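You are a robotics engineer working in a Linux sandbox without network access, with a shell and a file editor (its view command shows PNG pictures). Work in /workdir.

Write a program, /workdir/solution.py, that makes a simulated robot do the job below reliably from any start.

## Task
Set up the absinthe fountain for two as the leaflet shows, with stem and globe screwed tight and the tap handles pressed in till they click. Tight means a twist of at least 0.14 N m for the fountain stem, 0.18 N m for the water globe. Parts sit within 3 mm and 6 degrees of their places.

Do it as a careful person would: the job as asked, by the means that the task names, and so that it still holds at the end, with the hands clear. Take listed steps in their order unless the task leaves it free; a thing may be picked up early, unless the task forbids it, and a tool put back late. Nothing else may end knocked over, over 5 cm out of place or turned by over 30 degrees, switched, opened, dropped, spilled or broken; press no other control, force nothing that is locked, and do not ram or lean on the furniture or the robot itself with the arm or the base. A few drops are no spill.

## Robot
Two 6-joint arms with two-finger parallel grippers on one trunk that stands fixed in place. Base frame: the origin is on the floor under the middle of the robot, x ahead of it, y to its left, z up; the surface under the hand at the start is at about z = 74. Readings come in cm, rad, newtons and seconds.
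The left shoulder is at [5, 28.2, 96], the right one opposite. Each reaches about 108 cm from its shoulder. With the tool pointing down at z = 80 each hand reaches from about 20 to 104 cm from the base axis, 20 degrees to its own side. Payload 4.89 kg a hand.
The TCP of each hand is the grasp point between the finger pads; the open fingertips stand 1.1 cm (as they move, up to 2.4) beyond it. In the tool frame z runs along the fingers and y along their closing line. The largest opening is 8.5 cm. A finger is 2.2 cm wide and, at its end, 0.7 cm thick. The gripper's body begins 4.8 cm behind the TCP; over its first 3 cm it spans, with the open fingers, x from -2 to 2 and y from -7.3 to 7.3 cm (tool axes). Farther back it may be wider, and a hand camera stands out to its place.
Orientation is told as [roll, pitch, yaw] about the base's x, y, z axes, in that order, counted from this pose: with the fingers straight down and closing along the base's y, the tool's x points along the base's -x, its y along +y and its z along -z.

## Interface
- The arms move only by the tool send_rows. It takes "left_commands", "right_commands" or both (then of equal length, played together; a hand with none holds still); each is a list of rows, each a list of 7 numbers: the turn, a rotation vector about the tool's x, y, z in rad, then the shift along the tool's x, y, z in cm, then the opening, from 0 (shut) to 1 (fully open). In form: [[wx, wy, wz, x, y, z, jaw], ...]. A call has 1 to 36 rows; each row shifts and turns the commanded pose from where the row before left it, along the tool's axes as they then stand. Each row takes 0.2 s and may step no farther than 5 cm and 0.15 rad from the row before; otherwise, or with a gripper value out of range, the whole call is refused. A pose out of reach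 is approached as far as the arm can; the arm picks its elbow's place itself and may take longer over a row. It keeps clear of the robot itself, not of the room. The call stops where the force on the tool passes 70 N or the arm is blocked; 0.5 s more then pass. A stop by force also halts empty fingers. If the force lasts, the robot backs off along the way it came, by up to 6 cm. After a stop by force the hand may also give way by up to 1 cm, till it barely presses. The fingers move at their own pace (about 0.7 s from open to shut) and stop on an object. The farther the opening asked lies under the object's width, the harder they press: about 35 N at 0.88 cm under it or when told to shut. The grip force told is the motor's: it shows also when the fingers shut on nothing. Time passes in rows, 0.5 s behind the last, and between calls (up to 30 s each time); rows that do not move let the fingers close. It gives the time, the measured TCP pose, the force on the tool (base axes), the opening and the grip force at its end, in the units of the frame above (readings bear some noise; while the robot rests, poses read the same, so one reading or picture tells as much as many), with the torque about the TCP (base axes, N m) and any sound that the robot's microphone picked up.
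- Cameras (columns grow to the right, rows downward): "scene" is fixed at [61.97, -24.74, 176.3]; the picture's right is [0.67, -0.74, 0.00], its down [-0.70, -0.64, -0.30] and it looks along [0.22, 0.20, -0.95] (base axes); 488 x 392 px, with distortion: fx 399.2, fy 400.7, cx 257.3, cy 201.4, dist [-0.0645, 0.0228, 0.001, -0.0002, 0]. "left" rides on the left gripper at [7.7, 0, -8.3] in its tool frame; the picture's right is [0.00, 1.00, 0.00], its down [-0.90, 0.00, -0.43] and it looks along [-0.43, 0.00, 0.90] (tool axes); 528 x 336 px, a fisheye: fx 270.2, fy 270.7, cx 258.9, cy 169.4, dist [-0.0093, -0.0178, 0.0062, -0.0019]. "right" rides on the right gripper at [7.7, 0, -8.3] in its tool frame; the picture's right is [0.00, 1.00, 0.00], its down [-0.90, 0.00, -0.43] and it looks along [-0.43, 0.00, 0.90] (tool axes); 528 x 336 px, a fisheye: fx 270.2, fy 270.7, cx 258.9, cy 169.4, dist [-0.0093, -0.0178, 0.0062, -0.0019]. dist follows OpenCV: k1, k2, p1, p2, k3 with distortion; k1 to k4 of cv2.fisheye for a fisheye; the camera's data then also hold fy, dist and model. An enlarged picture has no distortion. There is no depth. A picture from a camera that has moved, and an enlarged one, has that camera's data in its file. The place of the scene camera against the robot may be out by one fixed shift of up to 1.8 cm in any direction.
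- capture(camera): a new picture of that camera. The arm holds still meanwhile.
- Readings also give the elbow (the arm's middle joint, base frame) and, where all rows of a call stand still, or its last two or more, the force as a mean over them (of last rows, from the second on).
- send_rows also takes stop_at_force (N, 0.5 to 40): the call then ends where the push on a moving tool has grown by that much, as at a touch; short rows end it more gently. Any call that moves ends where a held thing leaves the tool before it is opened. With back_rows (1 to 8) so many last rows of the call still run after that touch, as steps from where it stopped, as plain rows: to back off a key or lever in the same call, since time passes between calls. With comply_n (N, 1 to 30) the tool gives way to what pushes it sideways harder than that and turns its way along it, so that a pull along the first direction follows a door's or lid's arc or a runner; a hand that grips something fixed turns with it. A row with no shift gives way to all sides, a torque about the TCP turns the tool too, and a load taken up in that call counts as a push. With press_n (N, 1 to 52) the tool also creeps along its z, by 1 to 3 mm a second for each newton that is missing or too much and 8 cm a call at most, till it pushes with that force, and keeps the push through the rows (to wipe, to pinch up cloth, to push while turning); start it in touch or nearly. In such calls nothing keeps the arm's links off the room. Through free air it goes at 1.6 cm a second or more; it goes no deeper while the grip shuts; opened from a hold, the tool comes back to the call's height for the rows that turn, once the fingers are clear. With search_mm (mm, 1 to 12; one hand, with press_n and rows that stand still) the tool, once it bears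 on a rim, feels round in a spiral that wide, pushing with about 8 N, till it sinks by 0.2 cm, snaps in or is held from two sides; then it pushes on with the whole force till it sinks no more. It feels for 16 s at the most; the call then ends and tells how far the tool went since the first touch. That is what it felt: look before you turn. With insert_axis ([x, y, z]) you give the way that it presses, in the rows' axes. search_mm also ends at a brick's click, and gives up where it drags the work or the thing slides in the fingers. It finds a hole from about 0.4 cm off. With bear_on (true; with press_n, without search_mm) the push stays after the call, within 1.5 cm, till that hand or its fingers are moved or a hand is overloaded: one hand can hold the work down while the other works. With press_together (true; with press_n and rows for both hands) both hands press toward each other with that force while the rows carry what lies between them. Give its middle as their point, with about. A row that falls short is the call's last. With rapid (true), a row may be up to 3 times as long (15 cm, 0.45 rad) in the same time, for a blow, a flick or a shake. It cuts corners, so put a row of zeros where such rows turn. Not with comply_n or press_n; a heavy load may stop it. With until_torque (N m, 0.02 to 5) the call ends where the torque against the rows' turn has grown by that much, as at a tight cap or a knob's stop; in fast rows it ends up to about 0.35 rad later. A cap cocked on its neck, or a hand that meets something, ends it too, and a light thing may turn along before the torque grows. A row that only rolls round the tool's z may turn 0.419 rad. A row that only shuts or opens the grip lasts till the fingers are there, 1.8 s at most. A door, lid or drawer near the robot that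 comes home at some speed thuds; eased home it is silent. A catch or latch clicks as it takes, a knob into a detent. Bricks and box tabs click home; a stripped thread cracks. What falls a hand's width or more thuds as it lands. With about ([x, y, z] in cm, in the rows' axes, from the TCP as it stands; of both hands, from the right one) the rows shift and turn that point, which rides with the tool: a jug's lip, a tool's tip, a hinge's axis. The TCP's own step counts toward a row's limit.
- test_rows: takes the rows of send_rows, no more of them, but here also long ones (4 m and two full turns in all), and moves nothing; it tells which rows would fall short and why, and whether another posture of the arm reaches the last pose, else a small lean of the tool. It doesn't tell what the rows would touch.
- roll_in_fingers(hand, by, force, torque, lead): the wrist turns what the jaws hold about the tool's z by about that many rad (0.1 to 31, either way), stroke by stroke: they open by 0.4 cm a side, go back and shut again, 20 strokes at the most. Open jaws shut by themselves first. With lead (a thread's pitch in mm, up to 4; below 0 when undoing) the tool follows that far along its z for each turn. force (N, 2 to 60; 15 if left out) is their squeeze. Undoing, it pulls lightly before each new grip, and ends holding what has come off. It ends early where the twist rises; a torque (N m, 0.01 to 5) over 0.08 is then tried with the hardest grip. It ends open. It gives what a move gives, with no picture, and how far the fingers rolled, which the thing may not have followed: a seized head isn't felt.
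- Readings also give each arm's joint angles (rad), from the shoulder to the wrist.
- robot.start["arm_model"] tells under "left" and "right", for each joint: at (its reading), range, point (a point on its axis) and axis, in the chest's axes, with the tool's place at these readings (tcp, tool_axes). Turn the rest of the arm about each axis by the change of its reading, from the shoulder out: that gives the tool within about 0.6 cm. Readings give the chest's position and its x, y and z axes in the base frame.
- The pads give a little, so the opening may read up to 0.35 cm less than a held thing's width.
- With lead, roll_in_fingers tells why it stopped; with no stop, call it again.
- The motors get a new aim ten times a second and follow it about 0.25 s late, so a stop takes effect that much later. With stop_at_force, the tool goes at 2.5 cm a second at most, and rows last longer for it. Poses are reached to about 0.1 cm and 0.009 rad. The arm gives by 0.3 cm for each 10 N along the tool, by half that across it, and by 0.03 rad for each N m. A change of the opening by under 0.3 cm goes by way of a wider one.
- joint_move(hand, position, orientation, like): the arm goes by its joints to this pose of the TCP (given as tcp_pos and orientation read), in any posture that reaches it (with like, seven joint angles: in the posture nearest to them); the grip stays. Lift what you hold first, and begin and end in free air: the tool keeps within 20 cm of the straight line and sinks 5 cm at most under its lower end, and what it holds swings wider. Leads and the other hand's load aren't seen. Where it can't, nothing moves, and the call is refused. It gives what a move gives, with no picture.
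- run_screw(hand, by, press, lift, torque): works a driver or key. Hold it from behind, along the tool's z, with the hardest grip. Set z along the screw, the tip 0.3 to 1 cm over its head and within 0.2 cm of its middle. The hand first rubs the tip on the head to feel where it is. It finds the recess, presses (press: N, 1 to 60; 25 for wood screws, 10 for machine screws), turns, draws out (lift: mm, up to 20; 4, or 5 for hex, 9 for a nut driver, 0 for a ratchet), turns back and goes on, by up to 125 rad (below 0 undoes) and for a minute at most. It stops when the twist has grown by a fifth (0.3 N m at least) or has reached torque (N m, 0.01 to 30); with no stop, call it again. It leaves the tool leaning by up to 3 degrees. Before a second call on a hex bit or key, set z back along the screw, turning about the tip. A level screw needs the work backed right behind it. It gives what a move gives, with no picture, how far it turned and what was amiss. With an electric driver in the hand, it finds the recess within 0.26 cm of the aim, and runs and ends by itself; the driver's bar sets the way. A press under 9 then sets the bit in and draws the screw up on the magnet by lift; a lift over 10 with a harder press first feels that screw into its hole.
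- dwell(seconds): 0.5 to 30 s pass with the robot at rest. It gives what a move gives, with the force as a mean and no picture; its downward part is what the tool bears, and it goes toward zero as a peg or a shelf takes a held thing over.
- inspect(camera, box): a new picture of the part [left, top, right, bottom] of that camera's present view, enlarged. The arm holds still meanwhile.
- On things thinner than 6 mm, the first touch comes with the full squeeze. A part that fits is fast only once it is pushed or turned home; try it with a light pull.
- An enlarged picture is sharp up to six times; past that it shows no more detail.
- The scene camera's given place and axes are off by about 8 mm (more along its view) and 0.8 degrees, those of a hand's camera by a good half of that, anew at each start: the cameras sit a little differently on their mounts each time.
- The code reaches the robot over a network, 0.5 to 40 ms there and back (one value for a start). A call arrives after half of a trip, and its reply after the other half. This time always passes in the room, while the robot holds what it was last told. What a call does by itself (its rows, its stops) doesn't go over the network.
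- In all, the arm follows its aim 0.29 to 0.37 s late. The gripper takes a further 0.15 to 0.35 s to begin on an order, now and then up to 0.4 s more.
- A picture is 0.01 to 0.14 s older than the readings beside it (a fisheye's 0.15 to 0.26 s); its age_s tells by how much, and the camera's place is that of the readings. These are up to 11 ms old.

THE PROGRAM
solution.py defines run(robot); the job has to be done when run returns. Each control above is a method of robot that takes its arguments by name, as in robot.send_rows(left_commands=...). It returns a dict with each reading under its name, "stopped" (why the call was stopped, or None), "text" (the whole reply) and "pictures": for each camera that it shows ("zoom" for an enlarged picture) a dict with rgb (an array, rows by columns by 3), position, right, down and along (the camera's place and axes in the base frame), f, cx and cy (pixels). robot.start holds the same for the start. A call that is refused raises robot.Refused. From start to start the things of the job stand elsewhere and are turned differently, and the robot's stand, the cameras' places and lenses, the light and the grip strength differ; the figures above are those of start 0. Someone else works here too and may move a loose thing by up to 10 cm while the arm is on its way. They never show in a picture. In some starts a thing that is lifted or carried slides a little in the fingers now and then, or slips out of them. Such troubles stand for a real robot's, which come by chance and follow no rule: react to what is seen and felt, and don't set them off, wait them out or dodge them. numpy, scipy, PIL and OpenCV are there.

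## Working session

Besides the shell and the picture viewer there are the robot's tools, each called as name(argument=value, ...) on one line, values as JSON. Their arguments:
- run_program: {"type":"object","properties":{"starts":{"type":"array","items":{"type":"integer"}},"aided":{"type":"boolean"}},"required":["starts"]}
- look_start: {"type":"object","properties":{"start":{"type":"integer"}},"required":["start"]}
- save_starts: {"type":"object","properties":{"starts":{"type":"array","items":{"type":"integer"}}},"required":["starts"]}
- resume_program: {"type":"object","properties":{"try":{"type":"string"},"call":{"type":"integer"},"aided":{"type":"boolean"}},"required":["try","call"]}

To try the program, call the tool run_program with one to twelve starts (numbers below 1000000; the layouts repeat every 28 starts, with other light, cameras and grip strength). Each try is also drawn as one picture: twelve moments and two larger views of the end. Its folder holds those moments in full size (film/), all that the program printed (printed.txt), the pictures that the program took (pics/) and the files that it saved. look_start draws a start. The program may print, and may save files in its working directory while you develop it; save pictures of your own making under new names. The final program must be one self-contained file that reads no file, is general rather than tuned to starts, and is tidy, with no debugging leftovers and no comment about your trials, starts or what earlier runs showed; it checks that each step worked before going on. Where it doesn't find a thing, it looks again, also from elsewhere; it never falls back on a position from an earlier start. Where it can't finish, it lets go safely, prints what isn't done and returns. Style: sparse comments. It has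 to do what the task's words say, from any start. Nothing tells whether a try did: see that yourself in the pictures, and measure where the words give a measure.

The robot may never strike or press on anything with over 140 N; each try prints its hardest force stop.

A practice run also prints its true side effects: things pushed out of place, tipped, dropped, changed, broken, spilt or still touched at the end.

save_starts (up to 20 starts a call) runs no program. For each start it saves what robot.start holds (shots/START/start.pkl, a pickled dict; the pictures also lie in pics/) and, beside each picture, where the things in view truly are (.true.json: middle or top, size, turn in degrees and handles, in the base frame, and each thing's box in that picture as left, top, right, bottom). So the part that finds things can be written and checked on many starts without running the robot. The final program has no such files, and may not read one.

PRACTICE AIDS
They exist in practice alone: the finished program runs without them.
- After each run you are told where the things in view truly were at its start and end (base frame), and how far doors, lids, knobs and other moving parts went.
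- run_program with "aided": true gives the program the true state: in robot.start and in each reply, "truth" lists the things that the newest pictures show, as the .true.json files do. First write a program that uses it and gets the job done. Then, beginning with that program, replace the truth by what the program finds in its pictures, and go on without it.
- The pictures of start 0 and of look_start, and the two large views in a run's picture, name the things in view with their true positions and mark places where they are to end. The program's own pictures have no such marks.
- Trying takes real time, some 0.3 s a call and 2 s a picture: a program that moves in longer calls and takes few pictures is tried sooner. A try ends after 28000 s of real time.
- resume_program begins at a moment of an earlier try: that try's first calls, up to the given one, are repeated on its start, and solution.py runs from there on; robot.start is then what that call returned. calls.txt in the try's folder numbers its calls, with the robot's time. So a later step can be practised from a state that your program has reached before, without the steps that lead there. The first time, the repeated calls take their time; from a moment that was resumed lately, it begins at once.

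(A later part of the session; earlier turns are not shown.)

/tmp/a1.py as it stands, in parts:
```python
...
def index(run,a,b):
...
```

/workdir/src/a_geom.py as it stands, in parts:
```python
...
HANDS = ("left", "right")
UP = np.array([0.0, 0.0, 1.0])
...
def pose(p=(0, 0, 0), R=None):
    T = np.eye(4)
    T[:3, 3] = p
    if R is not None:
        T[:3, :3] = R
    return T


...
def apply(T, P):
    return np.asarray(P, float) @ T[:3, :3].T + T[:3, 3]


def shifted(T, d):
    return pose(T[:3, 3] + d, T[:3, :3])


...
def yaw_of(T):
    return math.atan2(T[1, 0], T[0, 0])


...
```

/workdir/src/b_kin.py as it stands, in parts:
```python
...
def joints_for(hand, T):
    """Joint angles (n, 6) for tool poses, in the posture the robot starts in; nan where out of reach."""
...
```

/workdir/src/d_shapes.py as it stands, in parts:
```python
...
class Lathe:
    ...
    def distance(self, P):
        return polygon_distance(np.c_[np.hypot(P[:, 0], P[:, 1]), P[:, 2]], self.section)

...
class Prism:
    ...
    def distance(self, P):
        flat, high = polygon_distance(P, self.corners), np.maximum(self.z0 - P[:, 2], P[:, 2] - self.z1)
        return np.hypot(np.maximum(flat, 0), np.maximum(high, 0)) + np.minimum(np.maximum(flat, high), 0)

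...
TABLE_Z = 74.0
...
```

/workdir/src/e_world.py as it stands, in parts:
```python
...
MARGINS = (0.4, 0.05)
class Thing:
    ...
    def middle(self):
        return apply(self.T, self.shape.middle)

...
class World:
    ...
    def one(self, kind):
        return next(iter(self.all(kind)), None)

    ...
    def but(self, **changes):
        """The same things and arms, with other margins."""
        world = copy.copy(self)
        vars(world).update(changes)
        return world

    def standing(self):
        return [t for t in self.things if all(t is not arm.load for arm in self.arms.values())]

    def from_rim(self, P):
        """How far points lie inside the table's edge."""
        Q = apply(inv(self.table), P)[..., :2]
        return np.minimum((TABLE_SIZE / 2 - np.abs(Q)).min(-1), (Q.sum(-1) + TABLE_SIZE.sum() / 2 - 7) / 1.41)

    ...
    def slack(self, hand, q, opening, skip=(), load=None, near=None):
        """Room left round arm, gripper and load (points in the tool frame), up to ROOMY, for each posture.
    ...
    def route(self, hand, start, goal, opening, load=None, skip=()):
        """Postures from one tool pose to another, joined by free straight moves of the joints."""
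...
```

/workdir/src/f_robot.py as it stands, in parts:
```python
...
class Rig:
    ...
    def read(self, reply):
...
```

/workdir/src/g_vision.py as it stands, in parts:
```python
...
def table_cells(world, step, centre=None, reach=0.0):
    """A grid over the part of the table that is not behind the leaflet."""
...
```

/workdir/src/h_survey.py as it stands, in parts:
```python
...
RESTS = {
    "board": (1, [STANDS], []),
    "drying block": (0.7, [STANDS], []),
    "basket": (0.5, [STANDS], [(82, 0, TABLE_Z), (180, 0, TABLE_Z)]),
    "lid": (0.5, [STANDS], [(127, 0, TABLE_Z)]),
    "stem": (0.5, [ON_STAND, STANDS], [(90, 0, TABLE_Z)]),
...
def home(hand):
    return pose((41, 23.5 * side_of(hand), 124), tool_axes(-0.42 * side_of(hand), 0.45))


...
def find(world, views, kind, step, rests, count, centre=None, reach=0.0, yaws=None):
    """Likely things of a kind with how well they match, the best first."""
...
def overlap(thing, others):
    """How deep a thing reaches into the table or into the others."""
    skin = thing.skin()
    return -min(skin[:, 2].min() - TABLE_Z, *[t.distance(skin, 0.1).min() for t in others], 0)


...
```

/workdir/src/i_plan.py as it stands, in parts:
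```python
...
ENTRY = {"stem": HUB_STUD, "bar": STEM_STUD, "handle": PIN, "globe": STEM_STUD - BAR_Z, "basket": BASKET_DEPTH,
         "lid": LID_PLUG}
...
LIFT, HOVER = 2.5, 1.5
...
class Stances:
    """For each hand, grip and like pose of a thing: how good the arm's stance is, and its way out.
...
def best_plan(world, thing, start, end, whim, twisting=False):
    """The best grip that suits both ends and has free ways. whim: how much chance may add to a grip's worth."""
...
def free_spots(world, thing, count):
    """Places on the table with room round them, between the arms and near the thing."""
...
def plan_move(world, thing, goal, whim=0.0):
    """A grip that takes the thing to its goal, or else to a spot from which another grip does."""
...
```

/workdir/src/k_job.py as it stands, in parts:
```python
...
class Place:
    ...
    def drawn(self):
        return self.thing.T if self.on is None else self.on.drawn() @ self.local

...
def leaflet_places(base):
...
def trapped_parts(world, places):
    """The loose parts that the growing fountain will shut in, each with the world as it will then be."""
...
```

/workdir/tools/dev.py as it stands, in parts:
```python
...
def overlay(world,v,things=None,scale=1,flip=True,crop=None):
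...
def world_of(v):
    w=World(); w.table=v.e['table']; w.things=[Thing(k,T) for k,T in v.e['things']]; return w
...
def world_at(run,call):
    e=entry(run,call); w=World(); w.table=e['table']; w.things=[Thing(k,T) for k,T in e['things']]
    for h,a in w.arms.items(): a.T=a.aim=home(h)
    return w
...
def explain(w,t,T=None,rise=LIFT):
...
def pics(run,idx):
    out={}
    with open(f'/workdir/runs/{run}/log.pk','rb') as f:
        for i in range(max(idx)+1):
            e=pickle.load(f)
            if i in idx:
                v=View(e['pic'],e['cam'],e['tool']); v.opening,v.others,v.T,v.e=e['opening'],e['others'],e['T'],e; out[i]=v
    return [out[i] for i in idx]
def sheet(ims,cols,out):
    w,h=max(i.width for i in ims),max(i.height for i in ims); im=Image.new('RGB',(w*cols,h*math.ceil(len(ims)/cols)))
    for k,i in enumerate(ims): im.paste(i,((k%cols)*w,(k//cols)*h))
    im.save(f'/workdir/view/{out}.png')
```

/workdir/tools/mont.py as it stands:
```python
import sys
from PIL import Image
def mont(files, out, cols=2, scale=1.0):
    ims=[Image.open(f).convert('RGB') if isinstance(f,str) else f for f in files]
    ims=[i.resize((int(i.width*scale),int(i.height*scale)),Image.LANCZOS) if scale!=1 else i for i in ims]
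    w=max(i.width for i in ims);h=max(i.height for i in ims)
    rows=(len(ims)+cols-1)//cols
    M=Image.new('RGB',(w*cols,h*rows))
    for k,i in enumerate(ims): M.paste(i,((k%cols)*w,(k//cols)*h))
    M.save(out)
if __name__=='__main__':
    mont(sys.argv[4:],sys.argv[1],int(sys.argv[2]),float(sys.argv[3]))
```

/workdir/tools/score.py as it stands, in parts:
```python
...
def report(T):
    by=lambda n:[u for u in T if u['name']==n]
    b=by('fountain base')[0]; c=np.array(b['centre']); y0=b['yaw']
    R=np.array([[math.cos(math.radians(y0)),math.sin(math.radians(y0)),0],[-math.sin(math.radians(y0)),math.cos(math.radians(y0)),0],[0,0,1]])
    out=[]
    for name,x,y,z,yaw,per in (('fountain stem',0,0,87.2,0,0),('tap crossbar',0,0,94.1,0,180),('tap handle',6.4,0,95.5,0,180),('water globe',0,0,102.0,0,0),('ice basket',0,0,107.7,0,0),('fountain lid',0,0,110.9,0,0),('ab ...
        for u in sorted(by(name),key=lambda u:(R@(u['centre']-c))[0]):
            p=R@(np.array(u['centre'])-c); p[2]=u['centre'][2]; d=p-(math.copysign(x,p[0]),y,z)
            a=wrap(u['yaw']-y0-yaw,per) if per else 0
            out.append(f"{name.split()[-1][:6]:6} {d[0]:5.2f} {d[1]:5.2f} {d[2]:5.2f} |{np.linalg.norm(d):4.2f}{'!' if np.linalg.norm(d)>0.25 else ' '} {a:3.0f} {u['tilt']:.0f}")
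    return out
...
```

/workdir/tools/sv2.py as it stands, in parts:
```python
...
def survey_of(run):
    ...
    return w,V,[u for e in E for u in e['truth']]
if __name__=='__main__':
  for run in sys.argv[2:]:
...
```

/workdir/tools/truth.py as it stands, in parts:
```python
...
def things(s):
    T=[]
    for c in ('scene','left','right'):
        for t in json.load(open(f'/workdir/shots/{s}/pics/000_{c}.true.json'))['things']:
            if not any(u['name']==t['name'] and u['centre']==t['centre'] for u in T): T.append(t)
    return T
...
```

```bash
cd /workdir && export OMP_NUM_THREADS=1 && cat > /tmp/s6.py <<'E'
exec(open('/workdir/tools/sv2.py').read().split("if __name__")[0])
w,V,truth=survey_of('017_start6'); every=w.things
w.things=[t for t in every if t.kind not in list(RESTS)[list(RESTS).index('stem'):]]
r=find(w,V,'stem',.5,RESTS['stem'][1],3)
for s,t in r: print(round(s,3),t.middle(),overlap(t,w.things))
print(w.one('board').T, [ (u['centre']) for u in truth if u['name']=='fountain stem'][:1])
print(apply(w.one('board').T,[(-6.5,0,0),(5,0,0)]))
P=pics('017_start6',[30,35,36,37])
sheet([overlay(world_of(v),v,[t for t in world_of(v).things if t.kind in('stem','board')]) for v in P],4,'s6')
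E
timeout 200 python3 /tmp/s6.py
```

```text
0.435 [80.017 33.9   83.158] 0.4771655449260282
0.412 [79.81  33.839 84.361] 0.03554825931564731
0.294 [80.043 33.636 84.358] 0.03901767988767313
0.203 [79.882 35.607 83.152] 0.47107481198677464
[[-1.    -0.031  0.    86.717]
 [ 0.031 -1.     0.001 33.686]
 [ 0.     0.001  1.    74.043]
 [ 0.     0.     0.     1.   ]] [[80.2, 33.8, 84.3]]
[[93.214 33.488 74.04 ]
 [81.719 33.839 74.045]]
```

View /workdir/view/s6.png

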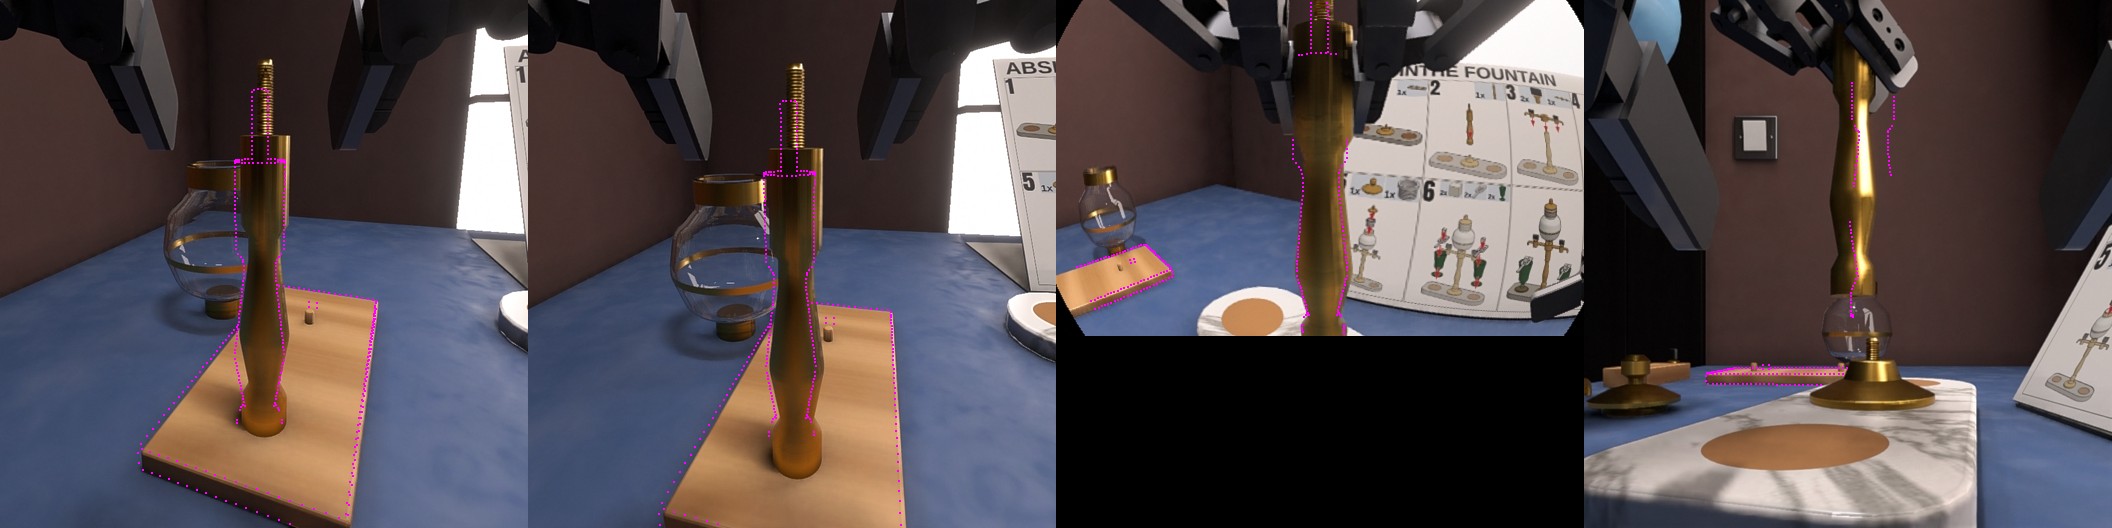

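```bash
cd /workdir && export OMP_NUM_THREADS=1 && cat > /tmp/g8.py <<'E'
exec(open('/workdir/tools/dev.py').read())
w=world_at('017_start8',285)
for t in w.things: print(t.kind,t.middle().round(1),round(math.degrees(yaw_of(t.T))))
g=w.one('globe')
for m in MARGINS:
    S=explain(w.but(margin=m),g)
    pl=leaflet_places(w.one('base')); goal=pl[4].drawn()
    E=explain(w.but(margin=m),g,goal,ENTRY['globe']+HOVER)
    print(plan_move(w.but(margin=m),g,goal))
w0=world_at('017_start8',37)
pl=leaflet_places(w0.one('base'))
print([(t.kind,t.middle()) for t in trapped_parts(w0,pl)])
g=w0.one('globe'); print(g.middle())
for m in MARGINS: explain(w0.but(margin=m),g)
E
timeout 500 python3 /tmp/g8.py; grep -n "found\|missing" runs/017_start8/dbg.txt | head -20
```

```text
leaflet [ 59.5 -36.7  87.3] 179
base [ 70.9 -10.1  76.6] -179
board [101.  -17.4  75.1] 118
drying block [101.1  11.2  75. ] 0
basket [67.4 13.  76. ] 1
lid [67.2  2.3 76. ] -12
stem [ 70.9 -10.1  87. ] -179
glass [ 50.6 -16.3  79.3] -3
glass [34.6  2.5 79.3] -7
spoon [47.6  1.6 75.2] -174
spoon [46.9  8.4 75.2] -174
spoon rest [47.   5.  74.6] 7
bar [ 71.  -10.   94.1] -178
globe [106.6  -7.6  80.8] 3
sugar [58.4  7.  74.8] 64
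sugar [ 41.1 -11.   74.8] 48
handle [77.1 -9.9 95.6] -179
handle [ 64.6 -10.2  95.5] -174
globe [106.6  -7.6  80.8] axis [ 0. -0.  1.] ok [0 0]
   left 
   right  46:bar83=-0.7 46f:leaflet88=-1.1 54:bar82=-0.6 54f:leaflet88=-1.0 62:bar84=-0.1 62f:leaflet88=-6.1 70:leaflet80=-1.1 78:leaflet88=-3.5
globe [ 70.8 -10.1 102. ] axis [0. 0. 1.] ok [166 217]
   left  14:~all-1=2.5 14f:~all-1=2.5 22:~all-1=2.5 22f:~all-1=2.5 30:~all-1=2.5 30f:~all-1=2.5 38:~all-1=2.5 38f:~all-1=2.5 46:~all-1=2.5 46f:~all-1=2.5 54:~all-1=2.5 54f:~all-1=2.5 62:~all-1=2.5 62f:~all-1=2.5 70:~all-1=2.5 70f:~all-1=2.5 78:~all-1=2.5 78f:~all-1=2.5 86:~all-1=2.5 94:~all-1=2.5 102:globe64=2.1 102f:globe64=2.1
   right  14:~all-1=2.5 14f:~all-1=2.5 22:~all-1=2.5 22f:~all-1=2.5 30:~all-1=2.5 30f:~all-1=2.5 38:~all-1=2.5 38f:~all-1=2.5 46:~all-1=2.5 46f:~all-1=2.5 54:~all-1=2.5 54f:~all-1=2.5 62:~all-1=2.5 62f:~all-1=2.5 70:~all-1=2.5 70f:~all-1=2.5 78:~all-1=2.5 78f:~all-1=2.5 86:~all-1=2.5 86f:~all-1=2.5 94:handle66=1.4 94f:~all-1=2.5 102:handle66=0.2 102f:leaflet72=-5.0
None
globe [106.6  -7.6  80.8] axis [ 0. -0.  1.] ok [0 0]
   left 
   right  46:bar83=-0.7 46f:leaflet88=-1.1 54:bar82=-0.6 54f:leaflet88=-1.0 62:bar84=-0.1 62f:leaflet88=-6.1 70:leaflet80=-1.1 78:leaflet88=-3.5
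globe [ 70.8 -10.1 102. ] axis [0. 0. 1.] ok [179 230]
   left  14:~all-1=2.5 14f:~all-1=2.5 22:~all-1=2.5 22f:~all-1=2.5 30:~all-1=2.5 30f:~all-1=2.5 38:~all-1=2.5 38f:~all-1=2.5 46:~all-1=2.5 46f:~all-1=2.5 54:~all-1=2.5 54f:~all-1=2.5 62:~all-1=2.5 62f:~all-1=2.5 70:~all-1=2.5 70f:~all-1=2.5 78:~all-1=2.5 78f:~all-1=2.5 86:~all-1=2.5 94:~all-1=2.5 102:globe64=2.1 102f:globe64=2.1
   right  14:~all-1=2.5 14f:~all-1=2.5 22:~all-1=2.5 22f:~all-1=2.5 30:~all-1=2.5 30f:~all-1=2.5 38:~all-1=2.5 38f:~all-1=2.5 46:~all-1=2.5 46f:~all-1=2.5 54:~all-1=2.5 54f:~all-1=2.5 62:~all-1=2.5 62f:~all-1=2.5 70:~all-1=2.5 70f:~all-1=2.5 78:~all-1=2.5 78f:~all-1=2.5 86:~all-1=2.5 86f:~all-1=2.5 94:handle66=1.4 94f:~all-1=2.5 102:handle66=0.2 102f:leaflet72=-5.0
None
[('globe', array([106.566,  -7.644,  80.778]))]
[106.566  -7.644  80.778]
globe [106.6  -7.6  80.8] axis [ 0. -0.  1.] ok [0 0]
   left 
   right  46:leaflet88=-1.1 46f:leaflet88=-1.1 54:stem63=-1.6 54f:stem68=-2.0 62:stem63=-2.1 62f:leaflet88=-6.1 70:stem68=-2.3 78:leaflet88=-3.5
globe [106.6  -7.6  80.8] axis [ 0. -0.  1.] ok [0 0]
   left 
   right  46:leaflet88=-1.1 46f:leaflet88=-1.1 54:stem63=-1.6 54f:stem68=-2.0 62:stem63=-2.1 62f:leaflet88=-6.1 70:stem68=-2.3 78:leaflet88=-3.5
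16:[33 55s]    found leaflet [59.5, -36.7, 87.3] err [-0.12, -0.04, -0.01] yaw 1 tilt 0.3/0
17:[33 55s]    found base [70.8, -10.1, 76.6] err [-0.06, -0.01, 0.02] yaw -0 tilt 0.0/0
18:[33 55s]    found board [101.0, -17.4, 75.1] 
19:[33 55s]    found drying block [101.1, 11.2, 75.0] 
20:[33 55s]    found basket [67.4, 13.0, 76.0] err [-0.01, 0.02, 0.08] yaw 0 tilt 0.0/0
21:[33 55s]    found lid [67.2, 2.3, 76.0] err [0.03, 0.05, 0.04] yaw 0 tilt 0.0/0
22:[33 55s]    found stem [98.0, -11.5, 84.4] err [0.05, -0.01, 0.06] yaw 0 tilt 0.1/0
23:[33 55s]    found glass [50.6, -16.3, 79.3] err [-0.15, 0.01, 0.01] yaw 0 tilt 0.0/0
24:[33 55s]    found glass [34.6, 2.5, 79.3] err [-0.13, 0.05, 0.01] yaw 0 tilt 0.0/0
25:[33 55s]    found spoon [47.6, 1.6, 75.2] err [-0.05, 0.0, -0.07] yaw 0 tilt 0.0/0
26:[33 55s]    found spoon [46.9, 8.4, 75.2] err [-0.12, -0.04, -0.08] yaw 0 tilt 0.0/0
27:[33 55s]    found spoon rest [47.0, 5.0, 74.6] err [-0.11, 0.03, 0.02] yaw 1 tilt 0.0/0
28:[33 55s]    found bar [82.4, 3.0, 75.1] err [0.04, 0.04, 0.01] yaw 0 tilt 0.0/0
29:[33 55s]    found globe [106.6, -7.6, 80.8] err [0.17, 0.06, 0.08] yaw 0 tilt 0.1/0
30:[33 55s]    found sugar [58.4, 7.0, 74.8] err [-0.04, 0.0, 0.02] yaw -0 tilt 0.0/0
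31:[33 55s]    found sugar [41.1, -11.0, 74.8] err [-0.05, 0.01, 0.01] yaw -0 tilt 0.0/0
32:[33 55s]    found handle [85.0, 13.6, 75.9] err [-0.06, 0.05, -0.01] yaw 0 tilt 0.0/0
33:[33 55s]    found handle [94.4, 12.3, 75.9] err [0.07, 0.04, -0.0] yaw -1 tilt 0.0/0
34:[33 55s]    missing []
```

View /workdir/runs/017_start8/film.png

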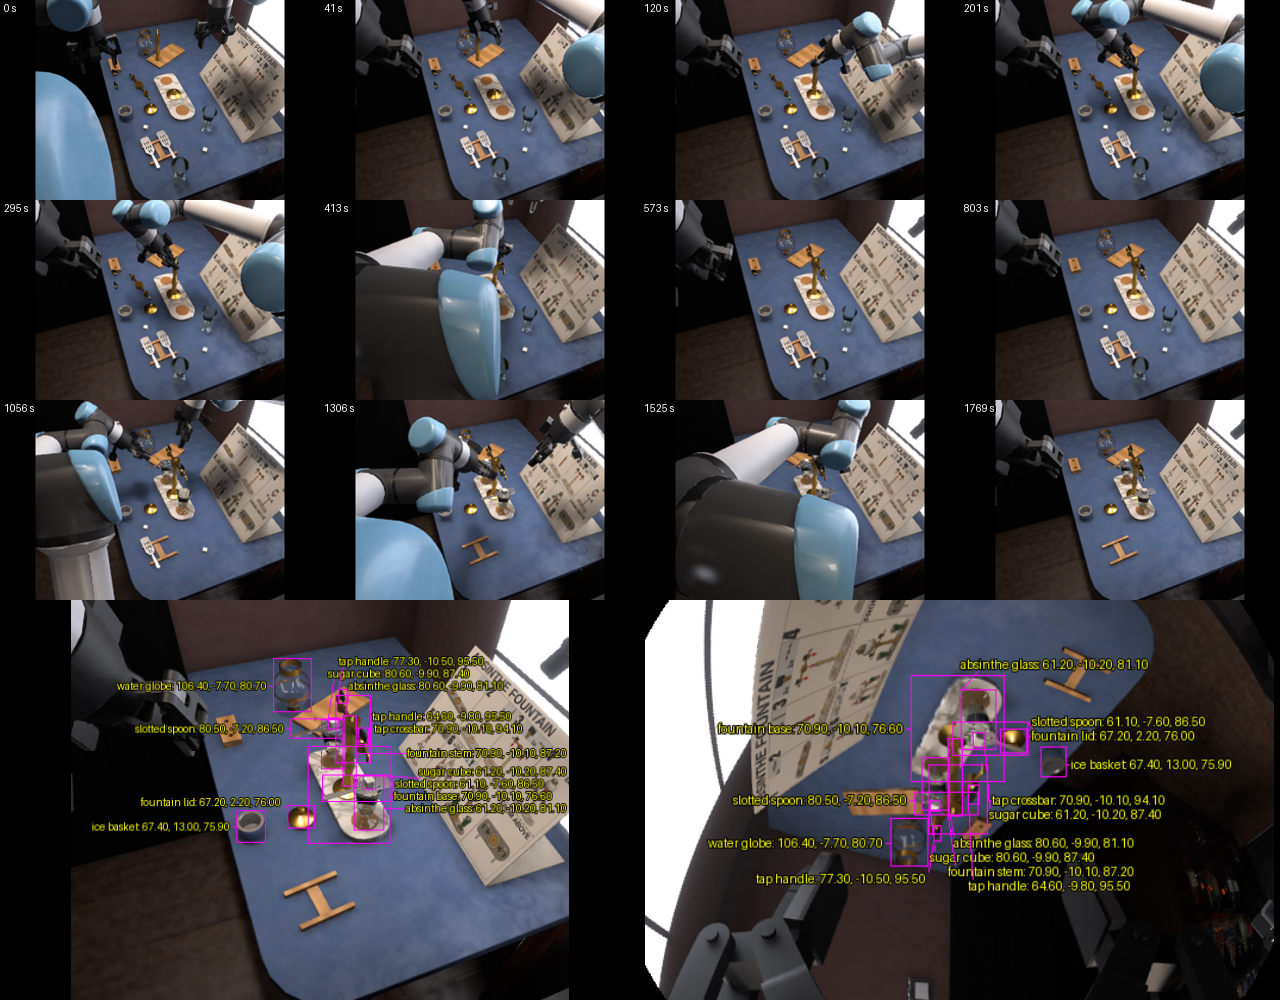

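```bash
cd /workdir && export OMP_NUM_THREADS=1 && cat src/b_kin.py && cat > /tmp/g8.py <<'E'
exec(open('/workdir/tools/dev.py').read())
w=world_at('017_start8',142)
g=w.one('globe')
print('stem on base'); 
for m in MARGINS: S=explain(w.but(margin=m),g)
w.things.remove(w.one('stem'))
print('no stem')
for m in MARGINS: S=explain(w.but(margin=m),g)
E
timeout 500 python3 /tmp/g8.py
```

```text
# ---------------------------------------------------------------- the arm's kinematics and bulk

UPPER_ARM, FOREARM, WRIST, TOOL = 42.5, 39.22, 10.0, 24.21
SHOULDER_SIDE, WRIST_SIDE = 13.8, 13.4
JOINT_RANGE = np.array([[-2.9, 2.9], [-1.6, 1.9], [0.14, 2.8], [-1.1, 4.7], [0.3, 2.85], [-3.02, 3.02]])
FULL_OPENING = 8.5


def side_of(hand):
    return 1 if hand == "left" else -1


def other(hand):
    return "right" if hand == "left" else "left"


def arm_foot(hand):
    return vec(6, 42 * side_of(hand), 96)


def arm_plane(bearing):
    u = np.stack([np.cos(bearing), np.sin(bearing), 0 * bearing], 1)
    return u, np.cross(UP, u)


def joints_for(hand, T):
    """Joint angles (n, 6) for tool poses, in the posture the robot starts in; nan where out of reach."""
    T = np.asarray(T).reshape(-1, 4, 4)
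    s = side_of(hand)
    x, z = T[:, :3, 0], T[:, :3, 2]
    d = T[:, :3, 3] - TOOL * z - arm_foot(hand)
    with np.errstate(invalid="ignore", divide="ignore"):
        bearing = np.arctan2(d[:, 1], d[:, 0]) + s * np.arcsin(WRIST_SIDE / np.hypot(d[:, 0], d[:, 1]))
        u, n = arm_plane(bearing)
        a5 = unit(np.cross(z, n))
        r, h = ((d - WRIST * a5) * u).sum(1), d[:, 2] - WRIST * a5[:, 2]
        q3 = np.arccos((r * r + h * h - UPPER_ARM ** 2 - FOREARM ** 2) / (2 * UPPER_ARM * FOREARM))
        q2 = np.arctan2(r, h) - np.arctan2(FOREARM * np.sin(q3), UPPER_ARM + FOREARM * np.cos(q3))
        q4 = wrap(q2 + q3 - np.arctan2(-a5[:, 2], (a5 * u).sum(1)) - 1.8) + 1.8
        q5 = math.pi / 2 + s * np.arcsin(np.clip((z * n).sum(1), -1, 1))
        q6 = s * np.arctan2((np.cross(a5, x) * z).sum(1), -(a5 * x).sum(1))
    return np.stack([-s * bearing, q2, q3, q4, q5, q6], 1)


def joint_room(q):
    """How far joint angles are from their nearest limit; negative if out of range."""
    return np.nan_to_num(np.minimum(q - JOINT_RANGE[:, 0], JOINT_RANGE[:, 1] - q), nan=-1).min(-1)


def arm_at(hand, q):
    """Tool poses (n, 4, 4) and the centres of the balls that fill the arm (n, m, 3)."""
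    s, foot = side_of(hand), arm_foot(hand)
    u, n = arm_plane(-s * q[:, 0])
    sin, cos = (lambda a: np.sin(a)[:, None]), (lambda a: np.cos(a)[:, None])
    elbow = foot + UPPER_ARM * (sin(q[:, 1]) * u + cos(q[:, 1]) * UP)
    w1 = elbow + FOREARM * (sin(q[:, 1] + q[:, 2]) * u + cos(q[:, 1] + q[:, 2]) * UP)
    t = q[:, 1] + q[:, 2] - q[:, 3]
    a5 = cos(t) * u - sin(t) * UP
    z = sin(q[:, 4]) * np.cross(n, a5) - s * cos(q[:, 4]) * n
    x = -cos(q[:, 5]) * a5 + s * sin(q[:, 5]) * np.cross(z, a5)
    w2 = w1 - s * WRIST_SIDE * n
    w3 = w2 + WRIST * a5
    T = np.tile(np.eye(4), (len(q), 1, 1))
    T[:, :3] = np.stack([x, np.cross(z, x), z, w3 + TOOL * z], 2)
    inward = -s * n
    balls = [w1 + (elbow - w1) * k / 8 for k in range(8)]
    balls += [w1 - 2 * inward, w1 + 6.5 * inward, w2, w2 - 2.5 * a5, w2 + 5 * a5, w3, w3 - 2.5 * z, w3 + 4.5 * z]
    balls += [elbow + k * inward for k in (0, 7, 14.5)]
    balls += [elbow + (foot - elbow) * k / 7 + SHOULDER_SIDE * inward for k in range(1, 6)]
    return T, np.stack(balls, 1)


ARM_RADII = np.array([4.5] * 6 + [5, 5.8] + [4.6] * 8 + [6.4] * 3 + [5.8] * 5)


def fingertip(opening):
    """How far the fingertips stand beyond the TCP."""
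    return 2.43 - 5.715 + math.sqrt(5.715 ** 2 - (opening / 2 - 0.55) ** 2)


@functools.cache
def gripper_balls(opening):
    """Rows of x, y, z, radius in the tool frame; the first PAD_BALLS are the pads and their backs."""
    a, tip = opening / 2, fingertip(opening)
    pad = [(x, a + 0.33, tip - 0.33 - z, 0.33) for x in (-0.77, 0, 0.77) for z in (0, 1, 2, 3.1)]
    pad += [(x, a + 0.75, tip - z, 0.65) for x in (-0.3, 0.3) for z in (1.25, 2.4, 3.5)]
    inner, outer = vec(a + 0.7, tip - 4.5), vec(a + 2.6, tip - 5.1)
    knuckle = vec(5.8 + 0.2 * a, -6.5 - 0.45 * a)
    links = [inner, (inner + outer) / 2, outer, (outer + knuckle) / 2, knuckle, 0.6 * inner + 0.4 * vec(1.3, -8)]
    links = [(x, y, z, 0.85) for y, z in links for x in (-1, 1)] + [(0, 1.8, -7.6, 2), (0, 3.6, -9, 2)]
    body = [(0, 0, -6.7, 1.85), (2.7, 0, -10.7, 1.2), (7.9, 0, -10.2, 2), (5.2, 0, -11.5, 1.1), (0, 0, -12.3, 3.9),
            (0, 0, -16, 4), (-4.7, 0, -9.6, 2), (-4.7, 0, -11.3, 2)]
    mirror = [1, -1, 1, 1]
    return np.vstack([pad, np.multiply(pad, mirror), links, np.multiply(links, mirror), body])


PAD_BALLS = 36


def gripper_parts(T, opening):
    """The gripper's balls at a tool pose, in groups whose hulls cover it."""
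    balls = gripper_balls(opening)
    balls = np.c_[apply(T, balls[:, :3]), balls[:, 3] + np.where(np.arange(len(balls)) < PAD_BALLS, 0.12, 0.35)]
    return [*np.split(balls[:PAD_BALLS], 2), *balls[PAD_BALLS:, None]]
stem on base
globe [106.6  -7.6  80.8] axis [ 0. -0.  1.] ok [0 3]
   left 
   right  46:leaflet88=1.1 46f:leaflet88=-1.1 54:stem83=1.6 54f:leaflet88=-1.0 62:stem83=1.4 62f:leaflet88=-6.1 70:leaflet88=0.4 78:leaflet88=-3.5
globe [106.6  -7.6  80.8] axis [ 0. -0.  1.] ok [0 4]
   left 
   right  46:leaflet88=1.1 46f:leaflet88=-1.1 54:stem83=1.6 54f:leaflet88=-1.0 62:stem83=1.4 62f:leaflet88=-6.1 70:leaflet88=0.4 78:leaflet88=-3.5
no stem
globe [106.6  -7.6  80.8] axis [ 0. -0.  1.] ok [0 5]
   left 
   right  46:leaflet88=1.1 46f:leaflet88=-1.1 54:~all-1=2.5 54f:leaflet88=-1.0 62:leaflet88=2.0 62f:leaflet88=-6.1 70:leaflet88=0.4 78:leaflet88=-3.5
globe [106.6  -7.6  80.8] axis [ 0. -0.  1.] ok [0 7]
   left 
   right  46:leaflet88=1.1 46f:leaflet88=-1.1 54:~all-1=2.5 54f:leaflet88=-1.0 62:leaflet88=2.0 62f:leaflet88=-6.1 70:leaflet88=0.4 78:leaflet88=-3.5
```

```bash
cd /workdir && export OMP_NUM_THREADS=1 && cat > /tmp/g8.py <<'E'
exec(open('/workdir/tools/dev.py').read())
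w0=world_at('017_start8',37)
pl=leaflet_places(w0.one('base'))
later=list(trapped_parts(w0,pl).values())[0]
w=world_at('017_start8',142)
g=w.one('globe')
print([(t.kind,t.middle().round(0),t.placed) for t in later.things])
for m in MARGINS:
    W=w.but(margin=m); S=Stances(W,g,g.T,LIFT)
    print('start',np.argwhere(np.isfinite(S.score)))
    for spot in free_spots(W,g,4):
        T=pose(spot); L=Stances(later,g,T,LIFT); E=Stances(W,g,T,LIFT,start=S)
        print(spot,np.isfinite(L.score).sum(),np.isfinite(E.score).sum(),best_plan(W,g,S,E,0))
        S=Stances(W,g,g.T,LIFT)
    for h,gi,j in np.argwhere(np.isfinite(S.score)):
        pre=shifted(S.tools[gi,j],S.way_out[h,gi,j]); hand=HANDS[h]
        print(hand,gi,j,S.way_out[h,gi,j],joints_for(hand,pre),W.slack(hand,joints_for(hand,pre),8.5),[W.but(seed=s).route(hand,home(hand),pre,8.5) is not None for s in range(4)])
E
timeout 500 python3 /tmp/g8.py
```

```text
[('leaflet', array([ 59., -37.,  87.]), False), ('base', array([ 71., -10.,  77.]), False), ('board', array([101., -17.,  75.]), False), ('drying block', array([101.,  11.,  75.]), False), ('basket', array([67., 13., 76.]), False), ('lid', array([67.,  2., 76.]), False), ('stem', array([ 71., -10.,  87.]), True), ('glass', array([ 51., -16.,  79.]), False), ('glass', array([35.,  2., 79.]), False), ('spoon', array([48.,  2., 75.]), False), ('spoon', array([47.,  8., 75.]), False), ('spoon rest', array([47.,  5., 75.]), False), ('bar', array([ 71., -10.,  94.]), True), ('globe', array([107.,  -8.,  81.]), False), ('sugar', array([58.,  7., 75.]), False), ('sugar', array([ 41., -11.,  75.]), False), ('handle', array([ 77., -10.,  96.]), True), ('handle', array([ 64., -10.,  96.]), True)]
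start [[ 1  8  1]
 [ 1 10  1]
 [ 1 12  1]]
[111.958  -2.973  74.   ] 0 0 None
[ 94.031 -39.009  74.   ] 14 0 None
[117.982 -14.961  74.   ] 0 0 None
[112.025 -35.973  74.   ] 0 0 None
right 8 1 [-4.779 -1.579  4.865] [[ 0.17   1.108  0.791  2.696  1.464 -0.103]] [2.5] [True, True, True, True]
right 10 1 [-3.016 -0.996  6.238] [[ 0.17   1.157  0.751  2.845  1.45  -0.087]] [2.5] [True, True, True, True]
right 12 1 [-3.422 -1.129  6.001] [[ 0.166  1.176  0.822  3.075  1.436 -0.071]] [1.785] [True, True, True, True]
start [[ 1  8  0]
 [ 1  8  1]
 [ 1 10  1]
 [ 1 12  1]]
[111.958  -2.973  74.   ] 0 0 None
[ 94.031 -39.009  74.   ] 14 0 None
[117.982 -14.961  74.   ] 0 0 None
[112.025 -35.973  74.   ] 0 0 None
right 8 0 [-2.728 -0.156  6.444] [[0.238 1.214 0.535 2.543 1.7   0.128]] [2.5] [True, True, True, True]
right 8 1 [-4.779 -1.579  4.865] [[ 0.17   1.108  0.791  2.696  1.464 -0.103]] [2.5] [True, True, True, True]
right 10 1 [-3.016 -0.996  6.238] [[ 0.17   1.157  0.751  2.845  1.45  -0.087]] [2.5] [True, True, True, True]
right 12 1 [-3.422 -1.129  6.001] [[ 0.166  1.176  0.822  3.075  1.436 -0.071]] [1.785] [True, True, True, True]
```

```bash
cd /workdir && export OMP_NUM_THREADS=1 && cat > /tmp/g8.py <<'E'
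exec(open('/workdir/tools/dev.py').read())
w0=world_at('017_start8',37)
pl=leaflet_places(w0.one('base'))
later=list(trapped_parts(w0,pl).values())[0]
w=world_at('017_start8',142)
g=w.one('globe'); W=w
cells = table_cells(w, 3) + TABLE_Z * UP
others = [t for t in w.standing() if t is not g]
gap = w.distance(cells + UP, np.full(len(cells), 15.0), others, floor=False)
gap = np.minimum(gap, w.from_rim(cells)) - 5.1
for c,ga in zip(cells,gap):
  if ga>0.3:
    S=Stances(W,g,g.T,LIFT); T=pose(c); L=Stances(later,g,T,LIFT); E=Stances(W,g,T,LIFT,start=S)
    print(c[:2].round(0),round(ga,1),np.isfinite(L.score).sum(),np.isfinite(E.score).sum(),best_plan(W,g,S,E,0) is not None)
E
timeout 550 python3 /tmp/g8.py | sort -t']' -k1,1 | column -c 200
```

```text
bash: column: command not found
```

```bash
cd /workdir && export OMP_NUM_THREADS=1 && timeout 550 python3 /tmp/g8.py | paste - - - -
```

```text
[76. 12.] 0.9 370 30 True	[112.  12.] 0.6 0 0 False	[115.  12.] 0.9 0 0 False	[118.  12.] 0.9 0 0 False
[121.  12.] 0.9 0 0 False	[124.  12.] 0.9 0 0 False	[127.  12.] 0.9 0 0 False	[76.  9.] 1.3 355 30 True
[112.   9.] 0.6 0 0 False	[115.   9.] 3.6 0 0 False	[118.   9.] 3.9 0 0 False	[121.   9.] 3.9 0 0 False
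[124.   9.] 3.9 0 0 False	[127.   9.] 1.9 0 0 False	[112.   6.] 1.2 0 0 False	[115.   6.] 4.0 0 0 False
[118.   6.] 6.9 0 0 False	[121.   6.] 6.9 0 0 False	[124.   6.] 4.9 0 0 False	[127.   6.] 1.9 0 0 False
[100.   3.] 0.7 61 6 True	[103.   3.] 0.7 31 2 True	[106.   3.] 0.7 6 0 False	[109.   3.] 1.3 0 0 False
[112.   3.] 3.0 0 0 False	[115.   3.] 5.3 0 0 False	[118.   3.] 7.9 0 0 False	[121.   3.] 7.9 0 0 False
[124.   3.] 4.9 0 0 False	[127.   3.] 1.9 0 0 False	[97. -0.] 1.6 74 2 True	[100.   0.] 0.7 44 5 True
[103.   0.] 1.1 21 4 True	[106.   0.] 2.8 0 0 False	[109.   0.] 4.1 0 0 False	[112.   0.] 5.4 0 0 False
[115.   0.] 7.3 0 0 False	[118.   0.] 9.5 0 0 False	[121.   0.] 7.9 0 0 False	[124.   0.] 4.9 0 0 False
[127.   0.] 1.9 0 0 False	[91. -3.] 1.5 141 3 True	[94. -3.] 0.4 114 4 True	[106.  -3.] 1.0 0 0 False
[109.  -3.] 3.6 0 0 False	[112.  -3.] 6.3 0 0 False	[115.  -3.] 8.9 0 0 False	[118.  -3.] 10.9 0 0 False
[121.  -3.] 7.9 0 0 False	[124.  -3.] 4.9 0 0 False	[127.  -3.] 1.9 0 0 False	[34. -6.] 0.9 605 44 True
[37. -6.] 0.4 594 43 True	[46. -6.] 0.4 580 46 True	[49. -6.] 1.0 528 43 True	[109.  -6.] 2.2 0 0 False
[112.  -6.] 4.9 0 0 False	[115.  -6.] 7.6 0 0 False	[118.  -6.] 10.2 0 0 False	[121.  -6.] 7.9 0 0 False
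[124.  -6.] 4.9 0 0 False	[127.  -6.] 1.9 0 0 False	[34. -9.] 0.9 556 38 True	[109.  -9.] 0.8 0 0 False
[112.  -9.] 3.5 0 0 False	[115.  -9.] 6.2 0 0 False	[118.  -9.] 8.8 0 0 False	[121.  -9.] 7.9 0 0 False
[124.  -9.] 4.9 0 0 False	[127.  -9.] 1.9 0 0 False	[ 34. -12.] 0.9 517 34 True	[112. -12.] 2.1 0 0 False
[115. -12.] 4.8 0 0 False	[118. -12.] 7.4 0 0 False	[121. -12.] 7.9 0 0 False	[124. -12.] 4.9 0 0 False
[127. -12.] 1.9 0 0 False	[ 34. -15.] 0.9 500 30 True	[112. -15.] 0.7 0 0 False	[115. -15.] 3.4 0 0 False
[118. -15.] 6.1 0 0 False	[121. -15.] 7.9 0 0 False	[124. -15.] 4.9 0 0 False	[127. -15.] 1.9 0 0 False
[ 34. -18.] 0.9 443 26 True	[ 37. -18.] 2.2 453 28 True	[ 40. -18.] 1.0 465 30 True	[115. -18.] 2.0 0 0 False
[118. -18.] 4.7 0 0 False	[121. -18.] 7.3 0 0 False	[124. -18.] 4.9 0 0 False	[127. -18.] 1.9 0 0 False
[ 34. -21.] 0.9 397 24 True	[ 37. -21.] 0.7 398 24 True	[ 40. -21.] 0.6 401 27 True	[ 43. -21.] 0.7 415 28 True
[ 58. -21.] 0.9 255 21 True	[ 61. -21.] 0.3 216 18 True	[ 64. -21.] 0.3 196 15 True	[ 67. -21.] 0.3 181 8 True
[ 70. -21.] 0.4 140 6 True	[ 73. -21.] 0.4 122 2 True	[ 76. -21.] 0.4 109 2 True	[ 79. -21.] 0.4 99 7 True
[ 82. -21.] 0.5 91 7 True	[ 85. -21.] 0.8 87 5 True	[ 88. -21.] 2.1 79 5 True	[ 91. -21.] 0.5 73 4 True
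[115. -21.] 0.6 0 0 False	[118. -21.] 3.3 0 0 False	[121. -21.] 6.1 0 0 False	[124. -21.] 4.9 0 0 False
[127. -21.] 1.9 0 0 False	[ 88. -24.] 2.6 75 4 True	[ 91. -24.] 1.8 62 3 True	[118. -24.] 2.6 0 0 False
[121. -24.] 5.6 0 0 False	[124. -24.] 4.9 0 0 False	[127. -24.] 1.9 0 0 False	[ 88. -27.] 1.8 67 4 True
[ 91. -27.] 3.2 53 3 True	[ 94. -27.] 0.6 49 4 True	[115. -27.] 0.3 0 0 False	[118. -27.] 3.1 0 0 False
[121. -27.] 5.9 0 0 False	[124. -27.] 4.9 0 0 False	[127. -27.] 1.9 0 0 False	[ 88. -30.] 1.8 62 6 True
[ 91. -30.] 4.6 51 5 True	[ 94. -30.] 1.9 43 5 True	[112. -30.] 0.7 0 0 False	[115. -30.] 2.2 0 0 False
[118. -30.] 4.5 0 0 False	[121. -30.] 7.0 0 0 False	[124. -30.] 4.9 0 0 False	[127. -30.] 1.9 0 0 False
[ 88. -33.] 1.9 47 7 True	[ 91. -33.] 4.9 44 5 True	[ 94. -33.] 3.3 32 5 True	[ 97. -33.] 0.9 32 5 True
[106. -33.] 0.6 0 0 False	[109. -33.] 2.0 0 0 False	[112. -33.] 3.4 0 0 False	[115. -33.] 4.7 0 0 False
[118. -33.] 6.5 0 0 False	[121. -33.] 7.9 0 0 False	[124. -33.] 4.9 0 0 False	[127. -33.] 1.9 0 0 False
[ 88. -36.] 2.0 30 6 True	[ 91. -36.] 5.0 38 5 True	[ 94. -36.] 5.1 26 3 True	[ 97. -36.] 3.2 22 3 True
[100. -36.] 2.1 12 0 False	[103. -36.] 2.1 2 0 False	[106. -36.] 3.2 0 0 False	[109. -36.] 4.6 0 0 False
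[112. -36.] 6.0 0 0 False	[115. -36.] 7.4 0 0 False	[118. -36.] 8.9 0 0 False	[121. -36.] 7.9 0 0 False
[124. -36.] 4.9 0 0 False	[127. -36.] 1.9 0 0 False	[ 88. -39.] 2.0 8 0 False	[ 91. -39.] 5.0 24 3 True
[ 94. -39.] 7.4 14 0 False	[ 97. -39.] 5.9 14 2 True	[100. -39.] 5.0 6 0 False	[103. -39.] 5.0 0 0 False
[106. -39.] 5.9 0 0 False	[109. -39.] 7.3 0 0 False	[112. -39.] 7.9 0 0 False	[115. -39.] 7.9 0 0 False
[118. -39.] 7.9 0 0 False	[121. -39.] 7.9 0 0 False	[124. -39.] 4.9 0 0 False	[127. -39.] 1.9 0 0 False
[ 88. -42.] 2.1 0 0 False	[ 91. -42.] 4.9 12 0 False	[ 94. -42.] 4.9 12 1 True	[ 97. -42.] 4.9 4 0 False
[100. -42.] 4.9 2 0 False	[103. -42.] 4.9 0 0 False	[106. -42.] 4.9 0 0 False	[109. -42.] 4.9 0 0 False
[112. -42.] 4.9 0 0 False	[115. -42.] 4.9 0 0 False	[118. -42.] 4.9 0 0 False	[121. -42.] 4.9 0 0 False
[124. -42.] 4.9 0 0 False	[127. -42.] 1.9 0 0 False	[ 88. -45.] 1.9 0 0 False	[ 91. -45.] 1.9 6 0 False
[ 94. -45.] 1.9 6 0 False	[ 97. -45.] 1.9 2 0 False	[100. -45.] 1.9 0 0 False	[103. -45.] 1.9 0 0 False
[106. -45.] 1.9 0 0 False	[109. -45.] 1.9 0 0 False	[112. -45.] 1.9 0 0 False	[115. -45.] 1.9 0 0 False
[118. -45.] 1.9 0 0 False	[121. -45.] 1.9 0 0 False	[124. -45.] 1.9 0 0 False	[127. -45.] 1.9 0 0 False
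```

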